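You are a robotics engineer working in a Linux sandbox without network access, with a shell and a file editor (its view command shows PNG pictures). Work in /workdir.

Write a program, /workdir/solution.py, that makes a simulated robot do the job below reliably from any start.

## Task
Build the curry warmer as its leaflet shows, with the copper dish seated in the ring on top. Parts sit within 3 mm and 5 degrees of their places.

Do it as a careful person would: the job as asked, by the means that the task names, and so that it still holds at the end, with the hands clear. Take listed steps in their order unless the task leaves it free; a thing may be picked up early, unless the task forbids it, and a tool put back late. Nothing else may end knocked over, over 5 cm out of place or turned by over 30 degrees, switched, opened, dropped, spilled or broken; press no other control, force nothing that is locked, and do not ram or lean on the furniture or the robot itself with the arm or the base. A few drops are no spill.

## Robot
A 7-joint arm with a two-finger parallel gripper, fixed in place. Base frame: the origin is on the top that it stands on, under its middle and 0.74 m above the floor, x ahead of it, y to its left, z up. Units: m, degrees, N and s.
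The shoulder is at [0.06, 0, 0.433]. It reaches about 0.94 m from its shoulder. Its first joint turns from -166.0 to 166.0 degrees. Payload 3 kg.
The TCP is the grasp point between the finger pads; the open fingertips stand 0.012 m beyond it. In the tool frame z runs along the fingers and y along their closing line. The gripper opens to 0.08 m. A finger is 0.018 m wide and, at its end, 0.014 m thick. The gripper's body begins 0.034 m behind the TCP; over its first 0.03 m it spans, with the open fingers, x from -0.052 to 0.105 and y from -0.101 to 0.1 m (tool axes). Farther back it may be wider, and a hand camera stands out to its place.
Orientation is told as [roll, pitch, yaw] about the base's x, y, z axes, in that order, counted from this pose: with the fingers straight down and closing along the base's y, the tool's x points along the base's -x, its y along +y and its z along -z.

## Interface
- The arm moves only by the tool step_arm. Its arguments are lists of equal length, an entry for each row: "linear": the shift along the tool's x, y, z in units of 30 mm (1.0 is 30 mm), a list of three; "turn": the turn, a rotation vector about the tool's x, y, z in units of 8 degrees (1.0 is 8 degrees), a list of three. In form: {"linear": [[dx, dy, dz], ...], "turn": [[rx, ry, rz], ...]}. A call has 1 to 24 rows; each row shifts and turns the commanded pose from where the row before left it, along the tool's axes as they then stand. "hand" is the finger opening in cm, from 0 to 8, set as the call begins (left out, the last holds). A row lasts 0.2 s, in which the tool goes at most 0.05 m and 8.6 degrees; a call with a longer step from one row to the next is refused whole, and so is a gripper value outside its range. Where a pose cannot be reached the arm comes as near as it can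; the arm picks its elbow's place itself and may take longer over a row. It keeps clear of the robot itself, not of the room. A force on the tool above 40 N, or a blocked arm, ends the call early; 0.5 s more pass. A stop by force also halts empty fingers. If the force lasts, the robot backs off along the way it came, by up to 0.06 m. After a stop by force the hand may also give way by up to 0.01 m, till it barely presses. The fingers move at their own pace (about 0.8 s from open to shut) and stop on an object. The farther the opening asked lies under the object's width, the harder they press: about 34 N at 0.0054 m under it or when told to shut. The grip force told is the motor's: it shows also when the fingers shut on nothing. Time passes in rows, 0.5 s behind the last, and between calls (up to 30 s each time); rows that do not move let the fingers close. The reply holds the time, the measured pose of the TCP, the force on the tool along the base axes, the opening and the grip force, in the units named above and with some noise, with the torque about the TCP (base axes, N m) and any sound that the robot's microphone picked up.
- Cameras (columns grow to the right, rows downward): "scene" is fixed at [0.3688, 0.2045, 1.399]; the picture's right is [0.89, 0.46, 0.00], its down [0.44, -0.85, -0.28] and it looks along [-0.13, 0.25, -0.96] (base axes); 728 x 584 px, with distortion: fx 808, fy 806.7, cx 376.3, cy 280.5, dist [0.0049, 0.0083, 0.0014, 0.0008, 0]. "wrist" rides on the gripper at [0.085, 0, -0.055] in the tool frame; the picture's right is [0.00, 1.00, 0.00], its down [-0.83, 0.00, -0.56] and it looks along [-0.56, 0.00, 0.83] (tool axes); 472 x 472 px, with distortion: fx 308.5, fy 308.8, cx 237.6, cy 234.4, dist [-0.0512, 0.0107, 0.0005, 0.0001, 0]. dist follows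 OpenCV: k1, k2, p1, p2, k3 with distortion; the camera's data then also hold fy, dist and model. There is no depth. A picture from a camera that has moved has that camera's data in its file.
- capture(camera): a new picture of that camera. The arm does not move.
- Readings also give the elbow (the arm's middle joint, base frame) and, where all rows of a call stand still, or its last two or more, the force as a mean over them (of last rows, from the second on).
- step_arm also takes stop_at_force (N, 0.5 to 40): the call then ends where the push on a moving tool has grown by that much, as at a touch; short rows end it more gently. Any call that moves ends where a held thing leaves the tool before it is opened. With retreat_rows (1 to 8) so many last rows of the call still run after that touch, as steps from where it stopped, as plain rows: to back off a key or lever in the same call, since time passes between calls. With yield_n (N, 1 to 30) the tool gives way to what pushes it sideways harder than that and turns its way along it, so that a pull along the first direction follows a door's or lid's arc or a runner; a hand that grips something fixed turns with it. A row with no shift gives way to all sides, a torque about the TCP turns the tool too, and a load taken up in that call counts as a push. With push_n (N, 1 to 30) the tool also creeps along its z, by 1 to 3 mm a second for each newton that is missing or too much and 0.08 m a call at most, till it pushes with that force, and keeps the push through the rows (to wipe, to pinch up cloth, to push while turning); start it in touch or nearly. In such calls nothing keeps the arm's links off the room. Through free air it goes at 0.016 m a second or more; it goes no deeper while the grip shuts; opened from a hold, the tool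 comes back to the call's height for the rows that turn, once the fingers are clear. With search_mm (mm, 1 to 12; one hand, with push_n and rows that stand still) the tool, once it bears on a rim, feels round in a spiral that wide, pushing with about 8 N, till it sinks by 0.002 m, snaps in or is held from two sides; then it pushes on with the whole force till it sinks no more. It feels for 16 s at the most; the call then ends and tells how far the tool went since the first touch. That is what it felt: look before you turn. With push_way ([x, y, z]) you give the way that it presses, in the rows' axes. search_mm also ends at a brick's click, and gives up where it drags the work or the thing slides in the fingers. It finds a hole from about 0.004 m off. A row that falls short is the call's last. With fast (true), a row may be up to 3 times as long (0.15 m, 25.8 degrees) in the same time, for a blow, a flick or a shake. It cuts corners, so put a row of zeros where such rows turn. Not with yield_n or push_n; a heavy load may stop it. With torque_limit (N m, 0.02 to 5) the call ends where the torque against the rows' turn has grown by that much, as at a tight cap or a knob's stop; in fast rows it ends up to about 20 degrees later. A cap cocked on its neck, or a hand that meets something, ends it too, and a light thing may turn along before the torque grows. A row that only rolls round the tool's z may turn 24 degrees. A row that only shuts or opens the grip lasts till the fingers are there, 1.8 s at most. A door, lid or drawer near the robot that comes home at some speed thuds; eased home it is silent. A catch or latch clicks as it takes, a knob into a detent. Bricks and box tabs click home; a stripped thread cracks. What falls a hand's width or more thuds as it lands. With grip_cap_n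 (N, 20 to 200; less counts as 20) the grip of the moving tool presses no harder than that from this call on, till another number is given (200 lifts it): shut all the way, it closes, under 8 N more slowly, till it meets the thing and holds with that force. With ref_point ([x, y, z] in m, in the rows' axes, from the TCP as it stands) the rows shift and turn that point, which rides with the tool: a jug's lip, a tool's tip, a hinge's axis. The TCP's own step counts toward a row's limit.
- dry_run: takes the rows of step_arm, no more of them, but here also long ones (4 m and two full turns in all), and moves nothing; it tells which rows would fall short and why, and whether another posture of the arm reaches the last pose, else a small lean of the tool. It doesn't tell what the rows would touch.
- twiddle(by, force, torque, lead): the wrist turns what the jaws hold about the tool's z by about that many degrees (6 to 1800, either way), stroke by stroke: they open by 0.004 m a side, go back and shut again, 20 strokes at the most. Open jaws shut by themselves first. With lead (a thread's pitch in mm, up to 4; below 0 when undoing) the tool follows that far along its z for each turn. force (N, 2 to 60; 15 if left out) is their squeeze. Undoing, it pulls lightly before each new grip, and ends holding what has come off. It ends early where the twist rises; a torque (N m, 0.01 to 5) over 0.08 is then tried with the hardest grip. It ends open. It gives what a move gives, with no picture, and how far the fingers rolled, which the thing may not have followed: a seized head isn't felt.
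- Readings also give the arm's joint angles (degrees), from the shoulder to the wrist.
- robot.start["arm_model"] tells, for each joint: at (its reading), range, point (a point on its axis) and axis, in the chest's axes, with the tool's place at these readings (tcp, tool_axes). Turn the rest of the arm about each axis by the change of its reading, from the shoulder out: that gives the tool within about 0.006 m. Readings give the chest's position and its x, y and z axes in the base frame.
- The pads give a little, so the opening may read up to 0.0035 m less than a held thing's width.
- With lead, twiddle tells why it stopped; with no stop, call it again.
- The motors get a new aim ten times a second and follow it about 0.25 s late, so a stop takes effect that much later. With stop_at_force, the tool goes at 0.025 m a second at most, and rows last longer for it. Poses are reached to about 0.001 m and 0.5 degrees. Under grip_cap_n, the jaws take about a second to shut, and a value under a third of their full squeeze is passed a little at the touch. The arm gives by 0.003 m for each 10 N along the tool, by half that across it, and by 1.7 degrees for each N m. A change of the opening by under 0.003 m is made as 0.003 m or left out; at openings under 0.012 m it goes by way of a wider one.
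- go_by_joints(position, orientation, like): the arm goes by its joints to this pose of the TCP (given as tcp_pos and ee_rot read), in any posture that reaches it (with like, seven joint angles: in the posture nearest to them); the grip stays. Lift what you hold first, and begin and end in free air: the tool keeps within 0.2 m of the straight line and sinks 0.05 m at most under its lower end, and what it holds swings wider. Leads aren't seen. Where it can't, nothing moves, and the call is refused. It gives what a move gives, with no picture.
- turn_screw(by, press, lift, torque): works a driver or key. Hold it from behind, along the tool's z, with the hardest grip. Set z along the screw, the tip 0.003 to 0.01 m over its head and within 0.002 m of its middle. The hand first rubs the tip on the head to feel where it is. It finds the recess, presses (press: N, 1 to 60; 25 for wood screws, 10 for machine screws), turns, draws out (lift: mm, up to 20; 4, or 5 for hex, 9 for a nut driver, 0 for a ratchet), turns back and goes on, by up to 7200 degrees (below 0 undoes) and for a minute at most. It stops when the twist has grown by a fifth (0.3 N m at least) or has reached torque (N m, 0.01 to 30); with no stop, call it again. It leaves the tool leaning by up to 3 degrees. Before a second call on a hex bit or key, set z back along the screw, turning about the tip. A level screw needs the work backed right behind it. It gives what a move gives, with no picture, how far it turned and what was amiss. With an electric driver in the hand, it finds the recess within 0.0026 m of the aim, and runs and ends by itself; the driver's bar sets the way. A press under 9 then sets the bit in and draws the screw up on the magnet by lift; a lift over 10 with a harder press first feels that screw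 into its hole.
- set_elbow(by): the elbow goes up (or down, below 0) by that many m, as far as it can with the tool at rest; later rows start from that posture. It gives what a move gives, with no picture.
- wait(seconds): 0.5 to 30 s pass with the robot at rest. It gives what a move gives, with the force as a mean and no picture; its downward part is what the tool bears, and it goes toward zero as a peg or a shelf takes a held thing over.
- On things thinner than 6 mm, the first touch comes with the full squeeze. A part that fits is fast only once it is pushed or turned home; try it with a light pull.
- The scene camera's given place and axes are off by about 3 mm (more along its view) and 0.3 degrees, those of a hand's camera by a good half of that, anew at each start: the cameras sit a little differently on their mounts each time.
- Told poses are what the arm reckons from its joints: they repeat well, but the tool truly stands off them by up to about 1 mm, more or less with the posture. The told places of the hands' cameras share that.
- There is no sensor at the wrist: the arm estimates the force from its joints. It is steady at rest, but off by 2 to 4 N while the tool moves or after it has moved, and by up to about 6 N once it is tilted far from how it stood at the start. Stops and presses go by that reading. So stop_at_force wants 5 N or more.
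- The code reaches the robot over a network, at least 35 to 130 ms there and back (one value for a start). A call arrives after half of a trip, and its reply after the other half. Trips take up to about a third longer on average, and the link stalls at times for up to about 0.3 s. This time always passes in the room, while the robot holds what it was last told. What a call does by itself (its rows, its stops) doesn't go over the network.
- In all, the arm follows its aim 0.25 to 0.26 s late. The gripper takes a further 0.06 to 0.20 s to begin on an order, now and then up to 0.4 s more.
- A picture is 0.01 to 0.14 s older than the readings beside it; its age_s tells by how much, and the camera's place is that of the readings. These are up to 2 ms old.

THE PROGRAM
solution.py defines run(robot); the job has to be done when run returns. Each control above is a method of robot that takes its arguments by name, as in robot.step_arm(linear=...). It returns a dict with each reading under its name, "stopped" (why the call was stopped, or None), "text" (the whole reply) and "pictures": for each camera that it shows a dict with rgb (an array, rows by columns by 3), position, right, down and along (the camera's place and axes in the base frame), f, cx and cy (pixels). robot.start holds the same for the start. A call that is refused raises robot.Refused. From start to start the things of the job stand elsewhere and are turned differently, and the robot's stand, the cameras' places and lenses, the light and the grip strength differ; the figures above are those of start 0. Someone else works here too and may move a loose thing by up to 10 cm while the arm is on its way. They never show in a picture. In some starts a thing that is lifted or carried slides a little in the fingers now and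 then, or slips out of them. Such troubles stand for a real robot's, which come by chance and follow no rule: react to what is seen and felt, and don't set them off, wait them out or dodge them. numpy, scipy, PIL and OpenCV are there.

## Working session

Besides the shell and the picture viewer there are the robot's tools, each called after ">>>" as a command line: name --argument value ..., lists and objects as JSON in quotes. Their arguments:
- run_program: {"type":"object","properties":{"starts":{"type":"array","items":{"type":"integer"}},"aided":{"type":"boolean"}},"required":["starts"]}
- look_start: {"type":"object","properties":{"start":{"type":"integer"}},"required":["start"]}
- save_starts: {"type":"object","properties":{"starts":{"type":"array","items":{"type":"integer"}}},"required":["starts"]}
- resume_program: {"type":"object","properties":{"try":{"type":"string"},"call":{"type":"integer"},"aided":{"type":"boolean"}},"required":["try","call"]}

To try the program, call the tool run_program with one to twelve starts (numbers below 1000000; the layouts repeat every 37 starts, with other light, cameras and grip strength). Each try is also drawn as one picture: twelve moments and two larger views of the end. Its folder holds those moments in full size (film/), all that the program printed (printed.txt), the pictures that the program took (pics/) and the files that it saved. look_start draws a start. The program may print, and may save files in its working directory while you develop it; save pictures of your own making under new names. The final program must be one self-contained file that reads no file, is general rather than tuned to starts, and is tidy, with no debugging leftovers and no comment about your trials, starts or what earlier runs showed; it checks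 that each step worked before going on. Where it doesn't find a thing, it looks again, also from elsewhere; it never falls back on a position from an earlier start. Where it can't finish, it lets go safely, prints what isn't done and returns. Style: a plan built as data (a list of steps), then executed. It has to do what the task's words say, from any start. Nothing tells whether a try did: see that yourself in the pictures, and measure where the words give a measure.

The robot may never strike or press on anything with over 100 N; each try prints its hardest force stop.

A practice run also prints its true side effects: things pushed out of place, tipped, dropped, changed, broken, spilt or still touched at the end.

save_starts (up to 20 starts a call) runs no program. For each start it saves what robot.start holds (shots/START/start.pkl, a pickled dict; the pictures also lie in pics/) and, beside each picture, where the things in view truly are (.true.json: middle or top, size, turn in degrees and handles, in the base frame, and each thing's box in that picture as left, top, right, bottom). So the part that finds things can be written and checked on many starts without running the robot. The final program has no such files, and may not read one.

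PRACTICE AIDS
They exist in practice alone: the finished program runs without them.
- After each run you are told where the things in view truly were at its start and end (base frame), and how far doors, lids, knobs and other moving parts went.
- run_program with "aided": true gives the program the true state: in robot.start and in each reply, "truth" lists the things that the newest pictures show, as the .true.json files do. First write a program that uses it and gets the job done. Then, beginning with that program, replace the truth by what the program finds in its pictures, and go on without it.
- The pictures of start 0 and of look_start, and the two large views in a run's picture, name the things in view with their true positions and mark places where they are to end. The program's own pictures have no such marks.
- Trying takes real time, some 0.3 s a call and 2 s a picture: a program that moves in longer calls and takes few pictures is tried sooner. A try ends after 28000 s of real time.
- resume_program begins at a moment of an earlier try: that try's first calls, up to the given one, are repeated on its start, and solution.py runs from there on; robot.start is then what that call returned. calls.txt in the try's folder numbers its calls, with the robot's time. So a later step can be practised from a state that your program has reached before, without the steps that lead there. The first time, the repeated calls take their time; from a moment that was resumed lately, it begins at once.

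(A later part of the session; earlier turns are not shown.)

```bash
cd /workdir && wc -l src/*.py dev/hooks.py && cat src/10_geom.py src/20_space.py src/30_arm.py
```

```text
  172 src/10_geom.py
  167 src/20_space.py
  103 src/30_arm.py
  227 src/35_mover.py
  314 src/40_vision.py
  227 src/45_eyes.py
  179 src/50_task.py
   71 dev/hooks.py
 1460 total
"""Builds the curry warmer: tealights, posts, top ring and copper dish, in the leaflet's order.

Poses are 4 x 4 matrices in the robot's base frame; lengths are in m and angles in degrees.
"""
from contextlib import suppress
from dataclasses import dataclass
from itertools import chain, islice, product

import cv2
import numpy as np
from numpy.linalg import inv, norm
from scipy import ndimage
from scipy.spatial.transform import Rotation


# ---------------------------------------------------------------- poses

def pose(at=(0, 0, 0), yaw=0, pitch=0, roll=0):
    matrix = np.eye(4)
    matrix[:3, :3] = Rotation.from_euler("xyz", [roll, pitch, yaw], degrees=True).as_matrix()
    matrix[:3, 3] = at
    return matrix


FINGERS_DOWN = np.diag([-1.0, 1.0, -1.0, 1.0])
UP = np.array([0.0, 0.0, 1.0])
SHOULDER = np.array([0.06, 0.0])


def tool_pose(at, yaw, pitch=0, roll=0):
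    return pose(at, yaw, pitch, roll) @ FINGERS_DOWN


def placed(frame, points):
    """Points given in a frame (or in each of several frames), in the base frame."""
    return np.asarray(points) @ np.swapaxes(frame[..., :3, :3], -1, -2) + frame[..., None, :3, 3]


def shifted(frame, by):
    frame = np.array(frame)
    frame[..., :3, 3] += by
    return frame


def raised(frame, by):
    return shifted(frame, np.multiply.outer(by, UP))


def wrapped(angle, period=360):
    return (angle + period / 2) % period - period / 2


def yaw_of(frame):
    return np.degrees(np.arctan2(-frame[..., 0, 1], frame[..., 1, 1]))


def tilt_of(frame):
    return np.degrees(np.arccos(np.clip(frame[2, 2], -1, 1)))


def turn_between(a, b):
    """Rotation vector, in a's axes, that turns frame a into frame b."""
    return Rotation.from_matrix(a[:3, :3].T @ b[:3, :3]).as_rotvec(degrees=True)


def apart(a, b):
    return norm(a[:3, 3] - b[:3, 3])


def aside(a, b):
    return norm(a[:2, 3] - b[:2, 3])


def blend(a, b, share):
    frame = shifted(a, share * (b[:3, 3] - a[:3, 3]))
    frame[:3, :3] = a[:3, :3] @ Rotation.from_rotvec(share * turn_between(a, b), degrees=True).as_matrix()
    return frame


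def ramp(value, zero, one):
    return np.clip((value - zero) / (one - zero), 0, 1)


def circle(radius, z, count=48, first=0):
    angle = np.radians(first + np.arange(count) * 360 / count)
    return np.column_stack([radius * np.cos(angle), radius * np.sin(angle), np.full(count, z)])


# ---------------------------------------------------------------- the parts and the plan

BASE_R, BASE_H, BEVEL = 0.080, 0.018, 0.003
HOLE_CIRCLE, HOLE_R = 0.064, 0.0042
RECESS_X, RECESS_R, RECESS_FLOOR = 0.027, 0.0205, 0.013
TEALIGHT_R, TEALIGHT_H = 0.019, 0.016
POST_R, POST_HALF, PEG_R, PEG_END = 0.007, 0.029, 0.0035, 0.0365
RING_R, RING_BORE, RING_H, REST_H = 0.076, 0.052, 0.008, 0.014
DISH_R, DISH_H, DISH_FOOT = 0.076, 0.054, 0.006
CHAMFER = 0.0011
RAIL = 0.034, 0.042
HOLDER_H, HOLDER_PITCH = 0.018, 0.044
LEAFLET_W, LEAFLET_L, LEAFLET_SLOPE = 0.42, 0.297, 62
RING_SEAT = BASE_H + 2 * POST_HALF
HOLES = circle(HOLE_CIRCLE, 0, 4, 45)
HOLDER_PLACES = [(HOLDER_PITCH * (i - 1.5), 0, HOLDER_H + POST_HALF) for i in range(4)]


@dataclass(frozen=True)
class Kind:
    """How one sort of part is handled."""
    width: float    # between the fingers when it is held
    opening: float  # of the fingers on the way to it and from it
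    squeeze: float  # N at most
    symmetry: int   # turn about its axis after which it fits its seat again
    entry: float    # how deep it goes into its seat
    gap: float      # how far over its seat it is let go; below 0 it is pressed on
    push: float     # N at which setting it down ends
    play: tuple     # how it may shift and turn in the fingers, in the tool's axes


KINDS = {
    "tealight": Kind(0.0370, 0.052, 20, 10, 0.0050, 0.0012, 7, (0.001, 0.002, 0.003, 1, 2, 0)),
    "post": Kind(0.0138, 0.028, 200, 10, 0.0075, 0.0010, 12, (0.002, 0.002, 0.003, 1, 1, 1)),
    "ring": Kind(0.0245, 0.040, 200, 90, 0.0075, 0.0, 11, (0.003, 0.003, 0.004, 4, 3, 3)),
    "dish": Kind(0.0030, 0.026, 200, 180, 0.0060, -0.0005, 10, (0.002, 0.003, 0.004, 4, 3, 0)),
    "holder": Kind(0.0395, 0.060, 20, 180, 0, 0, 15, ()),
}


@dataclass(frozen=True)
class Step:
    """One part to be set into its seat, which is given in the frame of the warmer's base."""
    name: str
    kind: str
    seat: tuple


def make_plan(base):
    """The leaflet's steps. Like seats are filled from the robot outward, which leaves the hand most room."""
    def outward(places):
        return sorted(places, key=lambda place: norm(placed(base.pose, [place])[0, :2] - SHOULDER))

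    recesses = outward([(x, 0, RECESS_FLOOR) for x in (RECESS_X, -RECESS_X)])
    holes = outward([(x, y, BASE_H + POST_HALF) for x, y, _ in HOLES])
    return [*[Step(f"tealight {i}", "tealight", seat) for i, seat in enumerate(recesses, 1)],
            *[Step(f"post {i}", "post", seat) for i, seat in enumerate(holes, 1)],
            Step("top ring", "ring", (0, 0, RING_SEAT)),
            Step("copper dish", "dish", (0, 0, RING_SEAT + RING_H - DISH_FOOT))]


@dataclass(eq=False)
class Thing:
    """A post's frame lies in its middle, a leaflet's on its front edge, all others under the middle."""
    kind: str
    pose: np.ndarray


def of_kind(things, *kinds):
    return [thing for thing in things if thing.kind in kinds]


def other_than(things, *left_out):
    return [thing for thing in things if thing not in left_out]


class Trouble(Exception):
    """Something did not go as planned; the step is to be begun anew."""


class NoWay(Trouble):
    """The arm cannot go where it was meant to, and has stayed in free air."""


# ---------------------------------------------------------------- room for the hand

def box(low, high, frame=None):
    """Signed distance to a box, as a function of points."""
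    middle, half = np.add(high, low) / 2, np.subtract(high, low) / 2

    def distance(points):
        if frame is not None:
            points = (points - frame[:3, 3]) @ frame[:3, :3]
        beyond = np.abs(points - middle) - half
        return norm(np.maximum(beyond, 0), axis=-1) + np.minimum(beyond.max(axis=-1), 0)
    return distance


def tube(outer, bottom, top, inner=-1.0, at=(0, 0), bevel=0.0):
    """Signed distance to an upright cylinder or tube, as a function of points."""
    def distance(points):
        radius = np.hypot(points[..., 0] - at[0], points[..., 1] - at[1])
        side = np.maximum(radius - outer, inner - radius)
        ends = np.maximum(points[..., 2] - top, bottom - points[..., 2])
        plain = np.hypot(np.maximum(side, 0), np.maximum(ends, 0)) + np.minimum(np.maximum(side, ends), 0)
        return np.maximum(plain, 0.7 * (radius - outer + points[..., 2] - top + bevel))
    return distance


def lattice(low, high, pitch):
    axes = [np.linspace(a, b, int(np.ceil(abs(b - a) / pitch)) + 1) for a, b in zip(low, high)]
    return np.array(list(product(*axes)))


ROBOT_PLATE = (-0.196, -0.136, 0.068), (0.156, 0.216, 0.101)
LEAFLET_FACE = pose(roll=LEAFLET_SLOPE)
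SOLIDS = {
    "base": [tube(BASE_R, 0, BASE_H, bevel=BEVEL)],
    "tealight": [tube(TEALIGHT_R, 0, TEALIGHT_H)],
    "post": [tube(POST_R, -POST_HALF, POST_HALF), tube(PEG_R - CHAMFER, -PEG_END, PEG_END)],
    "ring": [tube(RING_R, 0, RING_H - CHAMFER, RING_BORE)],
    "dish": [tube(DISH_R, 0, DISH_H, 0.072), tube(DISH_R, 0, 0.009),
             box((0.07, -0.026, 0.04), (0.106, 0.026, 0.065)), box((-0.106, -0.026, 0.04), (-0.07, 0.026, 0.065))],
    "holder": [box((-0.085, -0.02, 0), (0.085, 0.02, HOLDER_H))],
    "rest": [box((0.034, -0.075, 0), (0.043, 0.075, REST_H)), box((-0.043, -0.075, 0), (-0.034, 0.075, REST_H)),
             box((-0.04, -0.006, 0), (0.04, 0.006, REST_H))],
    # The wall behind the leaflet, and the strip along it where other leaflets may stand.
    "leaflet": [box((-2, 0, -1), (2, LEAFLET_L, 0.005), LEAFLET_FACE), box((-2, 0.19, 0), (2, 1, 2))],
    "finger": [box((-0.0095, 0.0015, -0.009), (0.0095, 0.015, 0.012)),
               box((-0.011, 0.003, -0.06), (0.011, 0.02, 0), pose(roll=22))],
    "robot": [box(*ROBOT_PLATE), tube(0.1, 0, 0.5, at=SHOULDER),
              tube(0.05, 0.1, 2, at=(-0.155, 0.175))],
}
CLOUDS = {
    "base": np.vstack([circle(BASE_R, 0, 24), circle(BASE_R, BASE_H, 24)]),
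    "tealight": np.vstack([circle(TEALIGHT_R, 0, 10), circle(TEALIGHT_R, TEALIGHT_H, 10)]),
    "post": np.vstack([circle(POST_R, z, 6) for z in np.linspace(-PEG_END, PEG_END, 5)]),
    "ring": np.vstack([circle(RING_R, 0, 32), circle(RING_R, RING_H, 16), circle(RING_BORE, 0, 24), circle(0.025, 0, 8)]),
    "dish": np.vstack([circle(0.025, 0, 8), circle(0.055, 0, 24), circle(DISH_R, 0.03, 32), circle(DISH_R, DISH_H, 16),
                       lattice((-0.106, -0.026, 0.065), (0.106, 0.026, 0.065), 1)]),
    "leaflet": placed(LEAFLET_FACE, lattice((-0.225, -0.005, 0), (0.225, LEAFLET_L + 0.01, 0), 0.04)),
    "finger": np.vstack([lattice((-0.009, 0, -0.009), (0.009, 0.014, 0.011), 1),
                         lattice((-0.012, 0.012, -0.04), (0.012, 0.04, -0.04), 1)]),
    "robot": lattice(*ROBOT_PLATE, 0.04),
}
HAND_BODY = np.vstack([
    lattice((-0.016, -0.102, -0.036), (0.016, 0.102, -0.036), 0.016),
    lattice((-0.024, -0.104, -0.105), (0.024, 0.104, -0.06), 0.048),
    lattice((-0.052, -0.016, -0.085), (-0.03, 0.016, -0.046), 0.022),
    lattice((0.076, -0.017, -0.07), (0.11, 0.017, -0.047), 0.024),
    lattice((0.045, 0, -0.082), (0.06, 0, -0.075), 0.02),
    circle(0.085, -0.125, 12),
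])


def finger_points(opening):
    one = np.vstack([lattice((-0.009, 0, -0.009), (0.009, 0.014, 0.012), 0.011),
                     lattice((-0.01, 0.01, -0.024), (0.01, 0.026, -0.024), 0.02)]) + (0, opening / 2, 0)
    return np.vstack([one, one * (1, -1, 1)])


def distance_to(things, points):
    """For each point, the distance to the nearest of the things."""
    nearest = np.ones(points.shape[:-1])
    for thing in things:
        local = (points - thing.pose[:3, 3]) @ thing.pose[:3, :3]
        for solid in SOLIDS[thing.kind]:
            nearest = np.minimum(nearest, solid(local))
    return nearest


def hand_room(things, tools, opening, support=None):
    """Room round the hand at each tool pose. The fingers need less of it, and may come close to `support`."""
    body, fingers = placed(tools, HAND_BODY), placed(tools, finger_points(opening))
    body_room = np.minimum(distance_to(things, body), body[..., 2]).min(axis=-1) - 0.003
    finger_room = distance_to([thing for thing in things if thing is not support], fingers).min(axis=-1)
    return np.where(fingers[..., 2].min(axis=-1) > 0, np.minimum(body_room, 2.5 * finger_room), -0.01)


def bearing(frame):
    return np.degrees(np.arctan2(frame[..., 1, 3] - SHOULDER[1], frame[..., 0, 3] - SHOULDER[0]))


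class Kinematics:
    """The arm's chain, for many postures at once."""

    def __init__(self, start):
        model, chest = start["arm_model"], np.array(start["chest position"])
        self.zero = np.array(model["at"])
        self.low, self.high = np.array(model["range"]).T + [[3], [-3]]
        self.points = np.array(model["point"]) + chest
        self.axes = np.array(model["axis"]) / norm(model["axis"], axis=1, keepdims=True)
        self.tool = pose(np.array(model["tcp"]) + chest)
        self.tool[:3, :3] = Rotation.from_matrix(np.array(model["tool_axes"]).T).as_matrix()

    def forward(self, joints):
        """Tool poses, and a point on each joint's axis with that axis."""
        frame = np.tile(np.eye(4), (len(joints), 1, 1))
        points, axes = [], []
        for point, axis, angle in zip(self.points, self.axes, (joints - self.zero).T):
            points.append(frame[:, :3, :3] @ point + frame[:, :3, 3])
            axes.append(frame[:, :3, :3] @ axis)
            frame[:, :3, :3] = frame[:, :3, :3] @ Rotation.from_rotvec(np.outer(angle, axis), degrees=True).as_matrix()
            frame[:, :3, 3] = points[-1] - frame[:, :3, :3] @ point
        return frame @ self.tool, np.stack(points, 1), np.stack(axes, 1)

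    def solve(self, tools, joints):
        """Postures near the given ones that reach the tool poses, and whether they do."""
        free = np.ones(joints.shape)
        for _ in range(30):
            now, points, axes = self.forward(joints)
            turn = Rotation.from_matrix(tools[:, :3, :3] @ np.swapaxes(now[:, :3, :3], 1, 2)).as_rotvec()
            error = np.hstack([tools[:, :3, 3] - now[:, :3, 3], 0.3 * turn])
            if np.abs(error).max() < 1e-5:
                break
            slopes = np.concatenate([np.cross(axes, now[:, None, :3, 3] - points), 0.3 * axes], axis=2)
            eased = slopes * free[..., None]
            normal = np.swapaxes(slopes, 1, 2) @ eased + 1e-4 * np.eye(6)
            change = np.degrees(eased @ np.linalg.solve(normal, error[..., None]))[..., 0]
            change /= np.maximum(1, np.abs(change).max(axis=1, keepdims=True) / 20)
            joints = np.clip(joints + change, self.low, self.high)
            free = np.where((joints <= self.low) | (joints >= self.high), 0.02, 1.0)
        return joints, norm(error, axis=1) < 3e-4

    def strain(self, joints):
        """How awkward postures are: joints near their ends, the elbow or the wrist turned far out."""
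        slack = np.minimum(joints - self.low, self.high - joints) / (20, 15, 20, 10, 20, 15, 25)
        stretched = np.clip((65 - joints[:, 3]) / 30, 0, None)
        return (np.sum(np.clip(1 - slack, 0, 1) ** 2, axis=1) + stretched ** 2
                + (joints[:, 2] / 90) ** 2 + (joints[:, 4] / 110) ** 2)

    def postures(self, tools):
        """The easiest posture for each tool pose, with its strain (infinite where there is none)."""
        toward = bearing(tools)
        roll = wrapped(toward - yaw_of(tools) + 45) - 45
        seeds = np.concatenate([np.column_stack(np.broadcast_arrays(toward + swing, 25, -swing, 125, swing, 35, roll))
                                for swing in (0, 35, -35)])
        joints, reached = self.solve(np.tile(tools, (3, 1, 1)), seeds)
        strain = np.where(reached, self.strain(joints), np.inf).reshape(3, -1)
        best = strain.argmin(axis=0), np.arange(len(tools))
        return joints.reshape(3, -1, 7)[best], strain[best]

    def link_room(self, things, joints):
        """Room round the forearm and the wrist in each posture."""
        tools, points, axes = self.forward(joints)
        wrist, elbow = points[:, 5], points[:, 3]
        arm = np.stack([wrist, wrist + 0.06 * axes[:, 5], wrist - 0.06 * axes[:, 5], (2 * wrist + elbow) / 3, elbow], 1)
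        middles = np.concatenate([arm, placed(tools, [(0, 0, -0.16), (0, 0, -0.25)])], axis=1)
        return np.minimum(distance_to(things, middles), middles[..., 2]).min(axis=1) - 0.062


# ---------------------------------------------------------------- the arm

MAX_ROWS = 24


class Arm:
    """Moves to poses in the base frame, each time from the pose that was last measured."""

    def __init__(self, robot):
        self.robot = robot
        self.held = None  # the part between the fingers
        self.grip = None  # the tool's pose in that part's frame
        self.read(robot.start)

    def read(self, reply):
        roll, pitch, yaw = reply["ee_rot"]
        self.pose = tool_pose(reply["tcp_pos"], yaw, pitch, roll)
        self.joints = np.array(reply["joint angles"], float)
        self.opening = reply["opening"]
        self.at_rest = False
        return reply

    def call(self, control, **arguments):
        try:
            reply = self.read(getattr(self.robot, control)(**arguments))
        except self.robot.Refused as refusal:
            raise NoWay(f"the arm refused a move ({refusal})") from None
        if self.held:
            self.held.pose = self.pose @ inv(self.grip)
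            if self.opening < 0.4 * KINDS[self.held.kind].width:
                self.held = None
                raise Trouble("the part has left the fingers")
        return reply

    def settle(self):
        if not self.at_rest:
            self.call("wait", seconds=0.5)
            self.at_rest = True

    def rows(self, waypoints, pace, turn_pace=8.0):
        """Rows of step_arm through the waypoints, at `pace` m a row."""
        linear, turn, here = [], [], self.pose
        for goal in waypoints:
            count = max(1, int(np.ceil(max(apart(here, goal) / pace, norm(turn_between(here, goal)) / turn_pace))))
            for i in range(count):
                axes = blend(here, goal, i / count)[:3, :3]
                linear.append(((goal[:3, 3] - here[:3, 3]) @ axes / count / 0.03).tolist())
                turn.append((turn_between(here, goal) / count / 8).tolist())
            here = goal
        return linear, turn

    def reaches(self, waypoints):
        for coarse in (1, 1.5, 2, 3, 10):
            linear, turn = self.rows(waypoints, 0.04 * coarse, 8 * coarse)
            if len(linear) <= MAX_ROWS:
                return "fall short" not in self.robot.dry_run(linear=linear, turn=turn)["text"]
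        return False

    def follow(self, waypoints, pace=0.035, **options):
        """Goes through the waypoints. Returns whether a touch that was asked for ended the move."""
        self.settle()
        linear, turn = self.rows(waypoints, pace)
        for i in range(0, len(linear), MAX_ROWS):
            reply = self.call("step_arm", linear=linear[i:i + MAX_ROWS], turn=turn[i:i + MAX_ROWS], **options)
            if "as much as was asked" in (reply["stopped"] or ""):
                return True
            if reply["stopped"]:
                self.settle()
                raise Trouble(reply["stopped"])
            if "out of reach" in reply["text"]:
                raise Trouble("a pose was out of reach")
        return False

    def move(self, goal, pace=0.035):
        self.follow([goal], pace)

    def feel(self, goal, force=7, pace=0.004):
        """Creeps toward the goal. Returns whether it met something."""
        touched = self.follow([goal], pace, stop_at_force=force)
        self.settle()
        return touched

    def swing(self, goal, joints):
        """Goes to the goal by the joints, ending in the given posture."""
        angles = Rotation.from_matrix((goal @ FINGERS_DOWN)[:3, :3]).as_euler("xyz", degrees=True)
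        self.call("go_by_joints", position=goal[:3, 3].tolist(), orientation=angles.tolist(), like=joints.tolist())
        self.settle()
        if apart(self.pose, goal) > 0.01:
            raise Trouble("the arm was stopped on its way")

    def fingers(self, opening, **options):
        self.held = None
        self.call("step_arm", linear=[[0, 0, 0]], turn=[[0, 0, 0]], hand=100 * opening, **options)
        self.settle()

    def take(self, part):
        kind = KINDS[part.kind]
        self.fingers(0, grip_cap_n=kind.squeeze)
        if self.opening < 0.5 * kind.width or abs(self.opening - kind.width) > 0.004:
            raise Trouble(f"the fingers shut to {1000 * self.opening:.0f} mm, which is not the part's width")
        self.held, self.grip = part, inv(part.pose) @ self.pose
```

```bash
cd /workdir && cat src/35_mover.py src/40_vision.py
```

```text
# ---------------------------------------------------------------- choosing poses and ways

OVER_ALL = 0.105      # higher than any loose thing
CARRY_HEIGHT = 0.042  # of a carried part's underside, where nothing tall stands
CAMERA_AT, CAMERA_ALONG = np.array([0.085, 0, -0.055]), np.array([-0.563, 0, 0.826])


def ranked(cost, most):
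    return [i for i in np.argsort(cost)[:most] if np.isfinite(cost[i])]


def crowding(room):
    return np.where(room > 0.001, 3 * np.clip(1 - room / 0.022, 0, 1) ** 2, np.inf)


def overhead(tools, least=0.045):
    """The tool poses lifted till the whole hand is over all loose things."""
    lowest = np.minimum(placed(tools, HAND_BODY)[..., 2].min(axis=-1), tools[..., 2, 3] - 0.015)
    return raised(tools, np.maximum(OVER_ALL - lowest, least))


def tip_depth(tools):
    """How far the fingertips reach below the TCP."""
    return tools[..., 2, 3] - placed(tools, finger_points(0.01))[..., 2].min(axis=-1)


def leaning(pitch):
    """Cost of a leaning hand; more where the camera comes low."""
    return max(pitch / 60, -pitch / 22)


def grasps(part):
    """Tool poses in which the fingers hold the part, and a cost for each."""
    yaws = np.arange(0, 360, 7.5)
    if part.kind == "tealight":
        options = [(raised(tool, 0.007 + tip_depth(tool)), leaning(pitch))
                   for yaw in yaws for pitch in (-15, 0, 15, 30, 45, 55) for tool in [tool_pose((0, 0, 0), yaw, pitch)]]
    elif part.kind == "post":
        options = [(pose(roll=end) @ tool_pose((0, 0, z), yaw, pitch), leaning(pitch) + 30 * (0.015 - z))
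                   for yaw in (yaws if tilt_of(part.pose) < 5 else (0, 180))
                   for end in ((0,) if tilt_of(part.pose) < 5 else (0, 180))
                   for z in (0.015, 0.004, -0.006) for pitch in (-45, -38, -32, -20, 0, 15, 30, 45, 58, 68, 75)]
    elif part.kind == "ring":
        options = [(pose(yaw=place) @ tool_pose((0, HOLE_CIRCLE, z), yaw, pitch),
                    abs(pitch) / 40 + abs(wrapped(place, 90)) / 200 + 60 * z)
                   for place in range(0, 360, 15) for yaw in (0, 180) for pitch in (0, 15, 30) for z in (0.002, 0.013)]
    elif part.kind == "holder":
        options = [(tool_pose((x, 0, 0.018), yaw, pitch), leaning(pitch) + 5 * abs(x))
                   for x in np.linspace(-0.066, 0.066, 7) for yaw in (0, 180) for pitch in (0, 15, 30, 45)]
    else:
        options = [(pose(yaw=side + place) @ tool_pose((0, 0.0718, 0.042), 0, 0, -14) @ pose(yaw=yaw, pitch=pitch),
                    abs(place) / 200 + pitch / 30)
                   for side in (0, 180) for place in range(-48, 49, 16) for yaw in (0, 180) for pitch in (0, 20)]
    grips, cost = map(np.array, zip(*options))
    tools = part.pose @ grips
    if part.kind == "post":
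        if tilt_of(part.pose) > 65:
            tools = raised(tools, tip_depth(tools) - POST_R + 0.0015)
        cost[placed(inv(tools) @ part.pose, CLOUDS["post"])[..., 2].min(axis=1) < -0.032] = np.inf
    return tools[np.isfinite(cost)], cost[np.isfinite(cost)]


def seats(step, base):
    """All poses in which the part of this step is seated."""
    ends = (0, 180) if step.kind == "post" else (0,)
    return base.pose @ np.array([pose(step.seat, yaw, 0, end) for yaw in range(0, 360, KINDS[step.kind].symmetry)
                                 for end in ends])


class Mover:
    """Picks tool poses and ways that suit the arm and keep it, and the part that it holds, clear of the things."""

    def __init__(self, arm, things):
        self.arm, self.things = arm, things
        self.kinematics = Kinematics(arm.robot.start)

    def load(self):
        """Points of the held part, or else of the fingers, in the tool's axes."""
        held = self.arm.held
        return placed(inv(self.arm.grip), CLOUDS[held.kind]) if held else finger_points(self.arm.opening)

    def room(self, tools):
        things = other_than(self.things, self.arm.held)
        return np.minimum(hand_room(things, tools, self.arm.opening),
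                          distance_to(things, placed(tools, self.load())).min(axis=-1))

    def rate(self, tools, opening, part=None, support=None, tops=None):
        """Cost of each tool pose with the straight way from its top pose, and the postures at the top."""
        things = other_than(self.things, part, self.arm.held)
        tops = overhead(tools) if tops is None else tops
        cost, postures = np.zeros(len(tools)), np.zeros((len(tools), 7))
        for share in (0, 0.25, 0.6, 1):
            left = np.isfinite(cost)
            way = (tools + share * (tops - tools))[left]
            near_robot = crowding(0.001 + 0.5 * hand_room(of_kind(things, "robot"), way, opening))
            cost[left] = np.maximum(cost[left], crowding(hand_room(things, way, opening, support)) + near_robot)
        left = np.isfinite(cost)
        if left.any():
            top_joints, top_strain = self.kinematics.postures(tops[left])
            joints, reached = self.kinematics.solve(tools[left], top_joints)
            room = np.minimum(self.kinematics.link_room(things, joints), self.kinematics.link_room(things, top_joints))
            cost[left] += np.where(reached, np.maximum(top_strain, self.kinematics.strain(joints)), np.inf) + crowding(room)
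            postures[left] = top_joints
        return cost, postures

    def effort(self, joints):
        return np.abs(joints - self.arm.joints).max(axis=1) / 180

    def best_grasps(self, part, goals, support, failed):
        """Tool poses, with postures over them, in which the part can be both taken and brought to one of the goals."""
        tools, cost = grasps(part)
        opening = KINDS[part.kind].opening
        taking, joints = self.rate(tools, opening, part)
        cost, grips, counted = cost + taking, inv(part.pose) @ tools, np.zeros(len(tools), bool)
        while np.isfinite(cost).any():
            like_failed = sum(2 * ramp(norm(tools - tool, axis=(1, 2)), 0.45, 0) for tool in failed)
            best = np.argmin(cost + like_failed - 0.2 * counted)
            if counted[best]:
                cost[best] = np.inf
                yield tools[best], joints[best]
            else:
                telling = grips[:, 2:3] if part.kind in ("tealight", "post") else grips
                alike = norm(telling - telling[best], axis=(1, 2)) < 1e-4
                cost[alike] += self.rate(goals @ grips[best], opening, part, support)[0].min()
                counted |= alike

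    def swing_is_clear(self, start, end):
        joints = np.linspace(start, end, 20)
        tools = self.kinematics.forward(joints)[0]
        room = np.minimum(self.room(tools), self.kinematics.link_room(other_than(self.things, self.arm.held), joints))
        lowest = placed(tools, np.vstack([HAND_BODY, self.load()]))[..., 2].min(axis=1)
        stray = norm(tools[:, :3, 3] - np.linspace(tools[0, :3, 3], tools[-1, :3, 3], 20), axis=1)
        return (room.min() > min(0.025, room[0] - 0.002, room[-1] - 0.002) and stray.max() < 0.17
                and lowest.min() > min(OVER_ALL, lowest[0], lowest[-1]) - 0.012
                and tools[:, 2, 3].min() > tools[[0, -1], 2, 3].min() - 0.04)

    def travel(self, goal, joints):
        """Swings the hand to the goal, over the top where the direct way is not clear."""
        here = self.arm.pose
        toward = (bearing(here) + bearing(goal)) / 2
        crest = pose((*SHOULDER, 0), toward) @ tool_pose((0.4, 0, 0.34), -(self.arm.joints[6] + joints[6]) / 2)
        stops = np.array([raised(here, 0.08), crest, raised(goal, 0.08), goal])
        seeds = np.array([self.arm.joints, self.kinematics.postures(crest[None])[0][0], joints, joints])
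        postures, reached = self.kinematics.solve(stops, seeds)
        for route in ([3], [0, 3], [2, 3], [0, 2, 3], [1, 3], [0, 1, 3], [1, 2, 3], [0, 1, 2, 3]):
            legs = [self.arm.joints, *postures[route]]
            if reached[route].all() and all(map(self.swing_is_clear, legs, legs[1:])):
                for stop in route:
                    self.arm.swing(stops[stop], postures[stop])
                return
        raise NoWay("there is no clear way for the hand")

    def look_out(self, toward):
        """Goes high up, with the wrist camera over the table at this bearing."""
        goal = pose((*SHOULDER, 0), toward) @ tool_pose((0.36, 0, 0.42), 0, 22)
        self.travel(goal, self.kinematics.postures(goal[None])[0][0])

    def view(self, thing, distance, unlike):
        """Aims the wrist camera at the thing, from another side than the given pictures do."""
        point = placed(thing.pose, CLOUDS[thing.kind]).mean(axis=0)
        tools = np.array([tool_pose(point, yaw, pitch) for yaw in range(0, 360, 20) for pitch in (-20, 0, 15, 34, 55, 70)])
        sights = tools[:, :3, :3] @ CAMERA_ALONG
        tools = overhead(shifted(tools, -distance * sights - tools[:, :3, :3] @ CAMERA_AT), 0)
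        tools = raised(tools, np.maximum(OVER_ALL - placed(tools, self.load())[..., 2].min(axis=1), 0))
        cost, joints = self.rate(tools, 0.08, tops=tools)
        cost += 0.5 * self.effort(joints) + 4 * np.abs(sights[:, 2] + 0.85) + crowding(self.room(tools) / 2)
        cost += 10 * np.maximum(norm(placed(tools, [(0, 0, -0.2)])[:, 0, :2] - point[:2], axis=1) - 0.12, 0)
        rays = point + np.linspace(0.1, 1, 24)[:, None, None] * (placed(tools, [CAMERA_AT])[:, 0] - point)
        cost += 4 * ramp(distance_to(other_than(self.things, thing, self.arm.held), rays).min(axis=0), 0.015, 0)
        for picture in unlike:
            cost += 3 * ramp(sights @ picture.frame[:3, 2], 0.7, 1)
        for i in ranked(cost, 12):
            with suppress(NoWay):
                return self.travel(tools[i], joints[i])
        raise NoWay("there is no place to look from")

    def arc(self, start, goal, spin):
        """Tool poses from start to goal that sweep round the robot while the hand turns by `spin`."""
        reach = [norm(frame[:2, 3] - SHOULDER) for frame in (start, goal)]
        unspun = pose(yaw=-spin) @ goal
        count = int(max(aside(start, goal) / 0.025, abs(spin) / 12, norm(turn_between(start, unspun)) / 12)) + 3
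        tools = []
        for share in np.linspace(0, 1, min(count, 18)):
            tool = pose(yaw=share * spin) @ blend(start, unspun, share)
            toward = np.interp(share, (0, 1), (bearing(start), bearing(goal)))
            tool[:2, 3] = SHOULDER + circle(np.interp(share, (0, 1), reach), 0, 1, toward)[0, :2]
            tools.append(tool)
        return np.array(tools)

    def carrying_way(self, start, goal, joints):
        """A way to over the goal that keeps the held part low, but clear of all things; empty if there is none."""
        expected = bearing(goal) - bearing(start) - joints[6] + self.arm.joints[6]
        tools = self.arc(start, goal, expected + wrapped(yaw_of(goal) - yaw_of(start) - expected))
        tools = raised(tools, CARRY_HEIGHT - placed(tools, np.vstack([self.load(), HAND_BODY]))[..., 2].min(axis=1))
        for _ in range(40):
            low = self.room(tools) < 0.02
            if not low.any():
                tools[:, 2, 3] = ndimage.maximum_filter1d(tools[:, 2, 3], 3)
                return list(tools)
            tools = raised(tools, 0.005 * low)
        return []

    def carry(self, goals, support):
        """Brings the held part over the best of the goals, which are poses of the part, and returns that one."""
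        here, tools = self.arm.pose, goals @ self.arm.grip
        cost, joints = self.rate(tools, KINDS[self.arm.held.kind].opening, support=support)
        order = ranked(cost + 0.4 * self.effort(joints), 8)
        side_steps = shifted(np.tile(here, (4, 16, 1, 1)), [circle(far, 0, 16) for far in (0.01, 0.02, 0.035, 0.05)])
        side_step = side_steps[-1, np.argmax(self.room(side_steps).min(axis=0) + 0.3 * hand_room(
            of_kind(self.things, "robot"), side_steps[-1], self.arm.opening))]
        for start, i in product((here, side_step), order):
            way = self.carrying_way(start, tools[i], joints[i])
            if way and self.arm.reaches([start, *way, tools[i]]):
                self.arm.follow([start, *way], 0.02)
                return goals[i]
        for start, i in product((here, side_step), order):
            way = [start, overhead(start, 0.1)]
            if self.arm.reaches(way):
                self.arm.follow(way, 0.02)
                with suppress(NoWay):
                    self.travel(overhead(tools[i], 0.1), joints[i])
                    if self.arm.reaches([tools[i]]):
                        return goals[i]
                break
        raise NoWay("there is no way to carry the part")


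# ---------------------------------------------------------------- pictures

class Camera:
    """What has been learnt about a camera: how it sits on its mount, and the table's colour in it."""

    def __init__(self):
        self.mount = np.eye(4)
        self.wood, self.wood_share = None, 0.0

    def tones(self, rgb):
        """Brightness, redness and yellowness of each pixel, as logarithms relative to the table's wood."""
        red, green, blue = cv2.split(np.log(cv2.GaussianBlur(rgb.astype(np.float32), (0, 0), 0.8) + 4))
        tones = np.dstack([(red + green) / 2, red - green, green - blue])
        light, redness, yellowness = cv2.split(tones)
        wooden = (redness > 0) & (yellowness > np.maximum(redness, 0.25)) & (yellowness < 0.8) & (light > np.log(50))
        if self.wood is None or wooden.mean() > self.wood_share:
            self.wood_share = 1.0 if wooden.mean() > 0.3 else wooden.mean()
            self.wood = np.median(tones[wooden] if wooden.any() else tones.reshape(-1, 3), axis=0)
        return cv2.split(tones - self.wood)


class Picture:
    """One picture with its geometry, its maps of the parts' colours and its edges."""

    def __init__(self, shot, camera, tool, opening):
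        self.camera, self.rgb = camera, np.asarray(shot["rgb"])
        self.fingers = [Thing("finger", tool @ pose(yaw=yaw) @ pose((0, opening / 2, 0))) for yaw in (0, 180)]
        self.told = pose(shot["position"])
        self.told[:3, :3] = Rotation.from_matrix(np.transpose([shot["right"], shot["down"], shot["along"]])).as_matrix()
        self.focal, self.middle = (shot["f"], shot.get("fy", shot["f"])), (shot["cx"], shot["cy"])
        self.distortion = [float(k) for k in shot.get("dist", np.zeros(5))]
        self.clear = np.ones(self.rgb.shape[:2], np.float32)
        light, redness, yellowness = camera.tones(self.rgb)
        grey = ramp(yellowness, -0.07, -0.17) * ramp(redness, 0.25, 0.12)
        self.colours = {
            "grey": grey,
            "dark": grey * ramp(light, -0.3, -0.7),
            "paper": grey * ramp(light, -0.35, -0.1),
            "wood": ramp(np.hypot(redness, yellowness), 0.16, 0.08),
            "wax": ramp(redness, 0.2, 0.45) * ramp(yellowness, 0.1, -0.05),
            "brass": ramp(yellowness, 0.22, 0.5) * ramp(yellowness - 1.3 * redness, 0.05, 0.25),
< truncated lines 269-281 >
        right, down, ahead = np.moveaxis((points - frame[:3, 3]) @ frame[:3, :3], -1, 0)
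        x, y = right / np.maximum(ahead, 1e-3), down / np.maximum(ahead, 1e-3)
        k1, k2, p1, p2, k3 = self.distortion
        r2 = np.minimum(x * x + y * y, 2)
        radial = 1 + r2 * (k1 + r2 * (k2 + r2 * k3)) + 2 * np.clip(p1 * y + p2 * x, -0.1, 0.1)
        return np.stack([(x * radial + p2 * r2) * self.focal[0] + self.middle[0],
                         (y * radial + p1 * r2) * self.focal[1] + self.middle[1]], axis=-1)

    def without(self, clouds):
        """The map of usable pixels, less those that the convex hull of each cloud of points covers."""
        clear = self.clear.copy()
        for cloud in clouds:
            cloud = cloud[placed(inv(self.frame), cloud)[:, 2] > 0.01]
            if len(cloud):
                hull = cv2.convexHull(np.round(self.project(cloud)).astype(np.int32))
                cv2.fillConvexPoly(clear, hull, 0)
                cv2.polylines(clear, [hull], True, 0, 5)
        return clear

    def beside(self, things):
        """The map of pixels that show neither the arm nor one of the things."""
        return self.without(placed(thing.pose, CLOUDS[thing.kind]) for thing in [*things, *self.fingers])

    def across(self, points, tangents):
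        """Pixels of edge points, and the unit normals of the edges there."""
        pixels = self.project(points)
        along = self.project(points + 1e-4 * tangents) - pixels
        return pixels, along[..., ::-1] * (1, -1) / (norm(along, axis=-1, keepdims=True) + 1e-12)

    def contrast(self, pixels, normals):
        """How much more the picture changes along the normals than across them."""
        by_x, by_y = (sampled(slope, pixels) for slope in self.slopes)
        x, y = normals[..., :1], normals[..., 1:]
        return np.maximum(norm(by_x * x + by_y * y, axis=-1) - norm(by_x * y - by_y * x, axis=-1), 0)


def sampled(image, pixels):
    """Values of an image at an array of pixels; zero outside it."""
    flat = pixels.reshape(-1, 2).astype(np.float32)
    padded = np.resize(flat, (len(flat) // 1000 + 1, 1000, 2))
    values = cv2.remap(image, np.clip(padded, -9, 9999), None, cv2.INTER_LINEAR)
    return values.reshape(-1, *image.shape[2:])[:len(flat)].reshape(pixels.shape[:-1] + image.shape[2:])


# ---------------------------------------------------------------- how the things look

@dataclass(frozen=True)
class Look:
    patches: list      # (colour, weight, points): where a colour is expected or, with a weight below 0, is not
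    rims: list = ()    # (radius, middle, number of points) of each circular edge
    lines: list = ()   # (start, end) of each straight edge
    bulge: tuple = ()  # (radius, height) of the rims among which the outer contour runs
    wall: tuple = ()   # (radius, bottom, top) of a cylinder whose sides show as edges
    marks: tuple = ()  # a patch that tells how the thing is turned about its axis
    grid: float = 0.01


def on_face(xs, ys):
    return placed(LEAFLET_FACE, list(product(xs, ys, [0])))


HANDLES = np.array([(side * x, y, z) for side in (1, -1) for x, y, z in
                    [(0.102, y, 0.061) for y in (-0.012, -0.004, 0.004, 0.012)]
                    + [(x, y, z) for x, z in ((0.084, 0.049), (0.09, 0.053), (0.096, 0.057)) for y in (-0.02, 0.02)]])
LOOKS = {
    "base": Look([("grey", 0.5, np.vstack([circle(0.072, BASE_H, 16), circle(0.052, BASE_H, 8)])),
                  ("dark", 0.5, circle(0.06, BASE_H, 12)), ("grey", -1, circle(0.096, 0.009, 16))],
                 [(HOLE_R, hole + (BASE_H - 0.0015) * UP, 12) for hole in HOLES]
                 + [(RECESS_R, (x, 0, BASE_H - 0.0015), 20) for x in (RECESS_X, -RECESS_X)],
                 bulge=((BASE_R, 0), (BASE_R, BASE_H - BEVEL), (BASE_R - BEVEL, BASE_H))),
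    "tealight": Look([("wax", 1, np.vstack([circle(0.013, TEALIGHT_H, 10), circle(0.006, TEALIGHT_H, 4)])),
                      ("wax", -1.5, circle(0.028, TEALIGHT_H, 16))],
                     [(TEALIGHT_R - 0.0003, (0, 0, TEALIGHT_H), 40)], grid=0.005),
    "post": Look([("brass", 1, lattice((0, 0, -0.026), (0, 0, 0.026), 0.006)),
                  ("brass", -0.7, np.vstack([circle(0.016, z, 6, 1000 * z) for z in (-0.02, 0, 0.02)])),
                  ("brass", -0.3, np.array([(0, 0, -0.047), (0, 0, 0.047)]))],
                 [(radius, (0, 0, end * z), count) for end in (1, -1) for radius, z, count in
                  [(POST_R, POST_HALF, 24), (PEG_R, PEG_END - CHAMFER, 10), (PEG_R - CHAMFER, PEG_END, 10)]],
                 wall=(POST_R, -0.027, 0.027), grid=0.005),
    "ring": Look([("grey", 1, circle(0.064, RING_H, 20)), ("grey", -0.6, circle(0.038, RING_H, 12)),
                  ("grey", -0.6, circle(0.09, RING_H, 16))],
                 [rim for cut in (0, CHAMFER) for up in [(RING_H - CHAMFER + cut) * UP] for rim in
                  [(RING_R - cut, up, 72), (RING_BORE + cut, up, 60), *[(HOLE_R + cut, hole + up, 12) for hole in HOLES]]],
                 grid=0.008),
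    "dish": Look([("grey", 1, np.vstack([circle(0.063, DISH_H, 16), circle(0.03, DISH_H, 8)])),
                  ("dark", -0.4, circle(0.05, DISH_H, 12)), ("grey", -0.8, circle(0.088, DISH_H, 16))],
                 [(DISH_R, (0, 0, DISH_H), 90), (DISH_R - 0.002, (0, 0, DISH_H), 90), (0.055, (0, 0, 0.0115), 48)],
                 marks=("brass", 0.5, HANDLES)),
    "rest": Look([], lines=[((side * x, -0.072, REST_H), (side * x, 0.072, REST_H)) for side in (1, -1) for x in RAIL]),
    "leaflet": Look([("paper", 0.5, on_face(np.linspace(-0.19, 0.19, 12), (0.012,))),
                     ("paper", 0.5, on_face((-0.2, 0.2), (0.03, 0.08, 0.13, 0.18, 0.23))),
                     ("wood", -1, on_face(np.linspace(-0.16, 0.16, 5), (0.03, 0.12, 0.22))),
                     ("paper", -0.6, lattice((-0.19, -0.015, 0), (0.19, -0.015, 0), 0.04)),
                     ("paper", -0.4, on_face((-0.228, 0.228), (0.01, 0.04, 0.08, 0.13)))], grid=0.015),
}
LOOKS["holder"] = Look([(colour, weight, np.vstack([points + place for place in HOLDER_PLACES]))
                        for colour, weight, points in LOOKS["post"].patches], grid=0.005)


def main_colour(kind):
    return LOOKS[kind].patches[0][0]


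def colour_score(patches, poses, pictures, clear):
    """How well the colours agree with a thing at each of the poses; about 1 at best."""
    score = 0
    for colour, weight, points in patches:
        spots = placed(poses.astype(np.float32), points.astype(np.float32))
        found = shown = 0
        for picture, usable in zip(pictures, clear):
            values = sampled(np.dstack([picture.colours[colour] * usable, usable]), picture.project(spots))
            found, shown = found + values[..., 0].mean(axis=-1), shown + values[..., 1].mean(axis=-1)
        score = score + weight * found / np.maximum(shown, 0.7)
    return score


def likely_poses(kind, stances, middle, reach, pictures, known, most):
    """The poses, among the stances at all places within reach of the middle, that suit the colours best."""
    look = LOOKS[kind]
    clear = [picture.beside(known) for picture in pictures]
    steps = np.arange(-reach, reach, look.grid)
    places = np.stack(np.meshgrid(steps, steps, [0]), axis=-1).reshape(-1, 3)
    places = places[norm(places, axis=1) < reach] + (*middle[:2], 0)
    places = places[distance_to(of_kind(known, "robot", "leaflet"), places + 0.01 * UP) > 0]
    colour, _, points = look.patches[0]
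    poses = []
    for stance in stances:
        spread = shifted(np.tile(stance, (len(places), 1, 1)), places)
        poses.append(spread[colour_score([(colour, 1, points[1::len(points) // 3])], spread, pictures, clear) > 0.3])
    poses, best = np.concatenate(poses), []
    scores = colour_score(look.patches, poses, pictures, clear) if len(poses) else np.zeros(1)
    while len(best) < most and scores.max() > 0.15:
        best.append((poses[scores.argmax()], scores.max()))
        scores[norm(poses[:, :3, 3] - best[-1][0][:3, 3], axis=1) < 4 * look.grid] = 0
    return best


def edges(kind, eye):
    """Points on a thing's edges, with their tangents, as seen from an eye; all in the thing's frame."""
    look = LOOKS[kind]
    points = [circle(radius, 0, count) + middle for radius, middle, count in look.rims]
    tangents = [circle(1, 0, count, 90) for _, _, count in look.rims]
    for start, end in look.lines:
        points.append(np.linspace(start, end, 30))
        tangents.append(np.tile(np.subtract(end, start) / norm(np.subtract(end, start)), (30, 1)))
    if look.bulge:
        rims = np.array([circle(radius, z, 120) for radius, z in look.bulge])
        shadows = eye + (rims - eye) * eye[2] / (eye[2] - rims[..., 2:])
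        points.append(rims[np.sum(shadows * circle(1, 0, 120), axis=-1).argmax(axis=0), np.arange(120)])
        tangents.append(circle(1, 0, 120, 90))
    if look.wall and norm(eye[:2]) > 2 * look.wall[0]:
        radius, bottom, top = look.wall
        for side in (1, -1):
            angle = np.degrees(np.arctan2(eye[1], eye[0]) + side * np.arccos(radius / norm(eye[:2])))
            points.append(circle(radius, 0, 1, angle) + np.outer(np.linspace(bottom, top, 20), UP))
            tangents.append(np.tile(UP, (20, 1)))
    return np.vstack(points), np.vstack(tangents)


def visible_edges(thing, picture, others):
    """The edges that neither the thing itself nor the others hide in the picture."""
    eye = picture.frame[:3, 3]
    points, tangents = edges(thing.kind, placed(inv(thing.pose), [eye])[0])
    spots = placed(thing.pose, points)
    sights = (eye - spots) / norm(eye - spots, axis=1, keepdims=True)
    lengths = np.r_[0.0015, 0.003, 0.005:min(0.2, 0.7 * norm(eye - thing.pose[:3, 3])):0.004]
    rays = spots + lengths[:, None, None] * sights
    near = [other for other in [*others, *picture.fingers] if distance_to([other], rays[:, ::8]).min() < 0.03]
    shown = ((distance_to([thing], rays).min(axis=0) > -0.0002) & (distance_to(near, rays[2:]).min(axis=0) > 0.0005)
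             & (sampled(picture.clear, picture.project(spots)) > 0.99))
    return points[shown], tangents[shown]


def sharpness(contrast):
    return contrast / (contrast + 0.025)


def edge_score(poses, pictures, outlines):
    """The share of the outlines, one for each picture, that lies on edges for each of the poses."""
    found = []
    for picture, (points, tangents) in zip(pictures, outlines):
        pixels, normals = picture.across(placed(poses, points), tangents @ np.swapaxes(poses[..., :3, :3], -1, -2))
        found.append(np.max([sharpness(picture.contrast(pixels + off * normals, normals)) for off in (-1, 0, 1)], axis=0))
    found = np.concatenate(found, axis=-1)
    return found.sum(axis=-1) / max(found.shape[-1], 20)


def nearest_edges(picture, pixels, normals, window):
    """How far along each normal the most likely edge lies, in pixels, and how sharp it is."""
    offsets = np.arange(-2 * window - 1, 2 * window + 1.1, 0.5)
    probes = pixels[:, None] + offsets[:, None] * normals[:, None]
    profile = ndimage.gaussian_filter1d(picture.contrast(probes, normals[:, None]), 1, axis=1)
    before, here, after = profile[:, :-2], profile[:, 1:-1], profile[:, 2:]
    peaks = sharpness(here) * (here > before) * (here >= after) * (sampled(picture.clear, probes[:, 1:-1]) > 0.99)
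    best = np.arange(len(pixels)), np.argmax(peaks ** 2 * np.exp(-0.5 * (offsets[1:-1] / window) ** 2), axis=1)
    between = 0.25 * (after - before)[best] / np.maximum((2 * here - before - after)[best], 1e-6)
    return offsets[1:-1][best[1]] + np.clip(between, -0.25, 0.25), peaks[best]


def motion(twist):
    frame = pose(twist[:3])
    frame[:3, :3] = Rotation.from_rotvec(twist[3:], degrees=True).as_matrix()
    return frame


def by_twist(frame, points, slopes):
    """Turns slopes by the points' positions into slopes by a shift and a turn in the frame's axes."""
    turning = np.radians(np.cross(points - frame[:3, 3], slopes))
    return np.hstack([slopes @ frame[:3, :3], turning @ frame[:3, :3]])


def fit(thing, pictures, others, freedom, about=None, reach=0.005, camera_freedom=(0,) * 6):
    """Moves the thing till its edges lie on those in the pictures, and returns its edge score.

    `freedom` tells by how much it may be off along and round the axes of `about` (its own, if None).
    With `camera_freedom`, the camera's place on its mount is fitted too.
    """
    about = thing.pose if about is None else about
    scale, total = np.r_[freedom, camera_freedom], np.zeros(12)
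    for turn, share in enumerate((1, 1, 0.7, 0.5, 0.35, 0.25, 0.15, 0.1, 0.1)):
        if turn % 4 == 0:
            outlines = [visible_edges(thing, picture, others) for picture in pictures]
        rows, misses = [np.eye(12)], [-total]
        for picture, (points, tangents) in zip(pictures, outlines):
            if len(points):
                points = placed(thing.pose, points)
                pixels, normals = picture.across(points, tangents @ thing.pose[:3, :3].T)
                slopes = np.sum((picture.project(points + 1e-5 * np.eye(3)[:, None]) - pixels) * normals, axis=-1).T / 1e-5
                window = max(1.2, share * reach * np.median(norm(slopes, axis=1)))
                miss, sharp = nearest_edges(picture, pixels, normals, window)
                weight = 0.5 * sharp / np.hypot(window, 1.5 * miss)
                rows.append(np.hstack([by_twist(about, points, slopes), -by_twist(picture.frame, points, slopes)])
                            * scale * weight[:, None])
                misses.append(miss * weight)
        change = np.linalg.lstsq(np.vstack(rows), np.concatenate(misses), rcond=None)[0]
        total += change
        thing.pose = about @ motion((change * scale)[:6]) @ inv(about) @ thing.pose
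        pictures[0].camera.mount = pictures[0].camera.mount @ motion((change * scale)[6:])
    return float(edge_score(thing.pose, pictures, outlines))


def turn_to_marks(thing, pictures):
    """Turns the thing about its axis till its holes, recesses or handles lie where the pictures show them."""
    look = LOOKS[thing.kind]
    poses = thing.pose @ np.array([pose(yaw=yaw) for yaw in np.arange(-90, 90, 1.0)])
    if look.marks:
        scores = colour_score([look.marks], poses, pictures, [picture.clear for picture in pictures])
    else:
        scores = edge_score(poses, pictures, [edges(thing.kind, UP)] * len(pictures))
    thing.pose = poses[ndimage.gaussian_filter1d(scores, 2 if look.marks else 1, mode="wrap").argmax()]


def arm_clouds(kinematics, joints, tool):
    """Clouds of points whose hulls cover the hand and the arm's links."""
    joint_points = kinematics.forward(joints[None])[1][0]
    links = [(*SHOULDER, 0.16), *joint_points[[1, 3, 5]], *placed(tool, [(0, 0, -0.26), (0, 0, -0.14)])]
    ball = np.vstack([circle(0.105, 0, 10), circle(0.06, 0.085, 6), circle(0.06, -0.085, 6)])
    return [placed(tool, HAND_BODY)] + [np.vstack([ball + a, ball + b]) for a, b in zip(links, links[1:])]
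```

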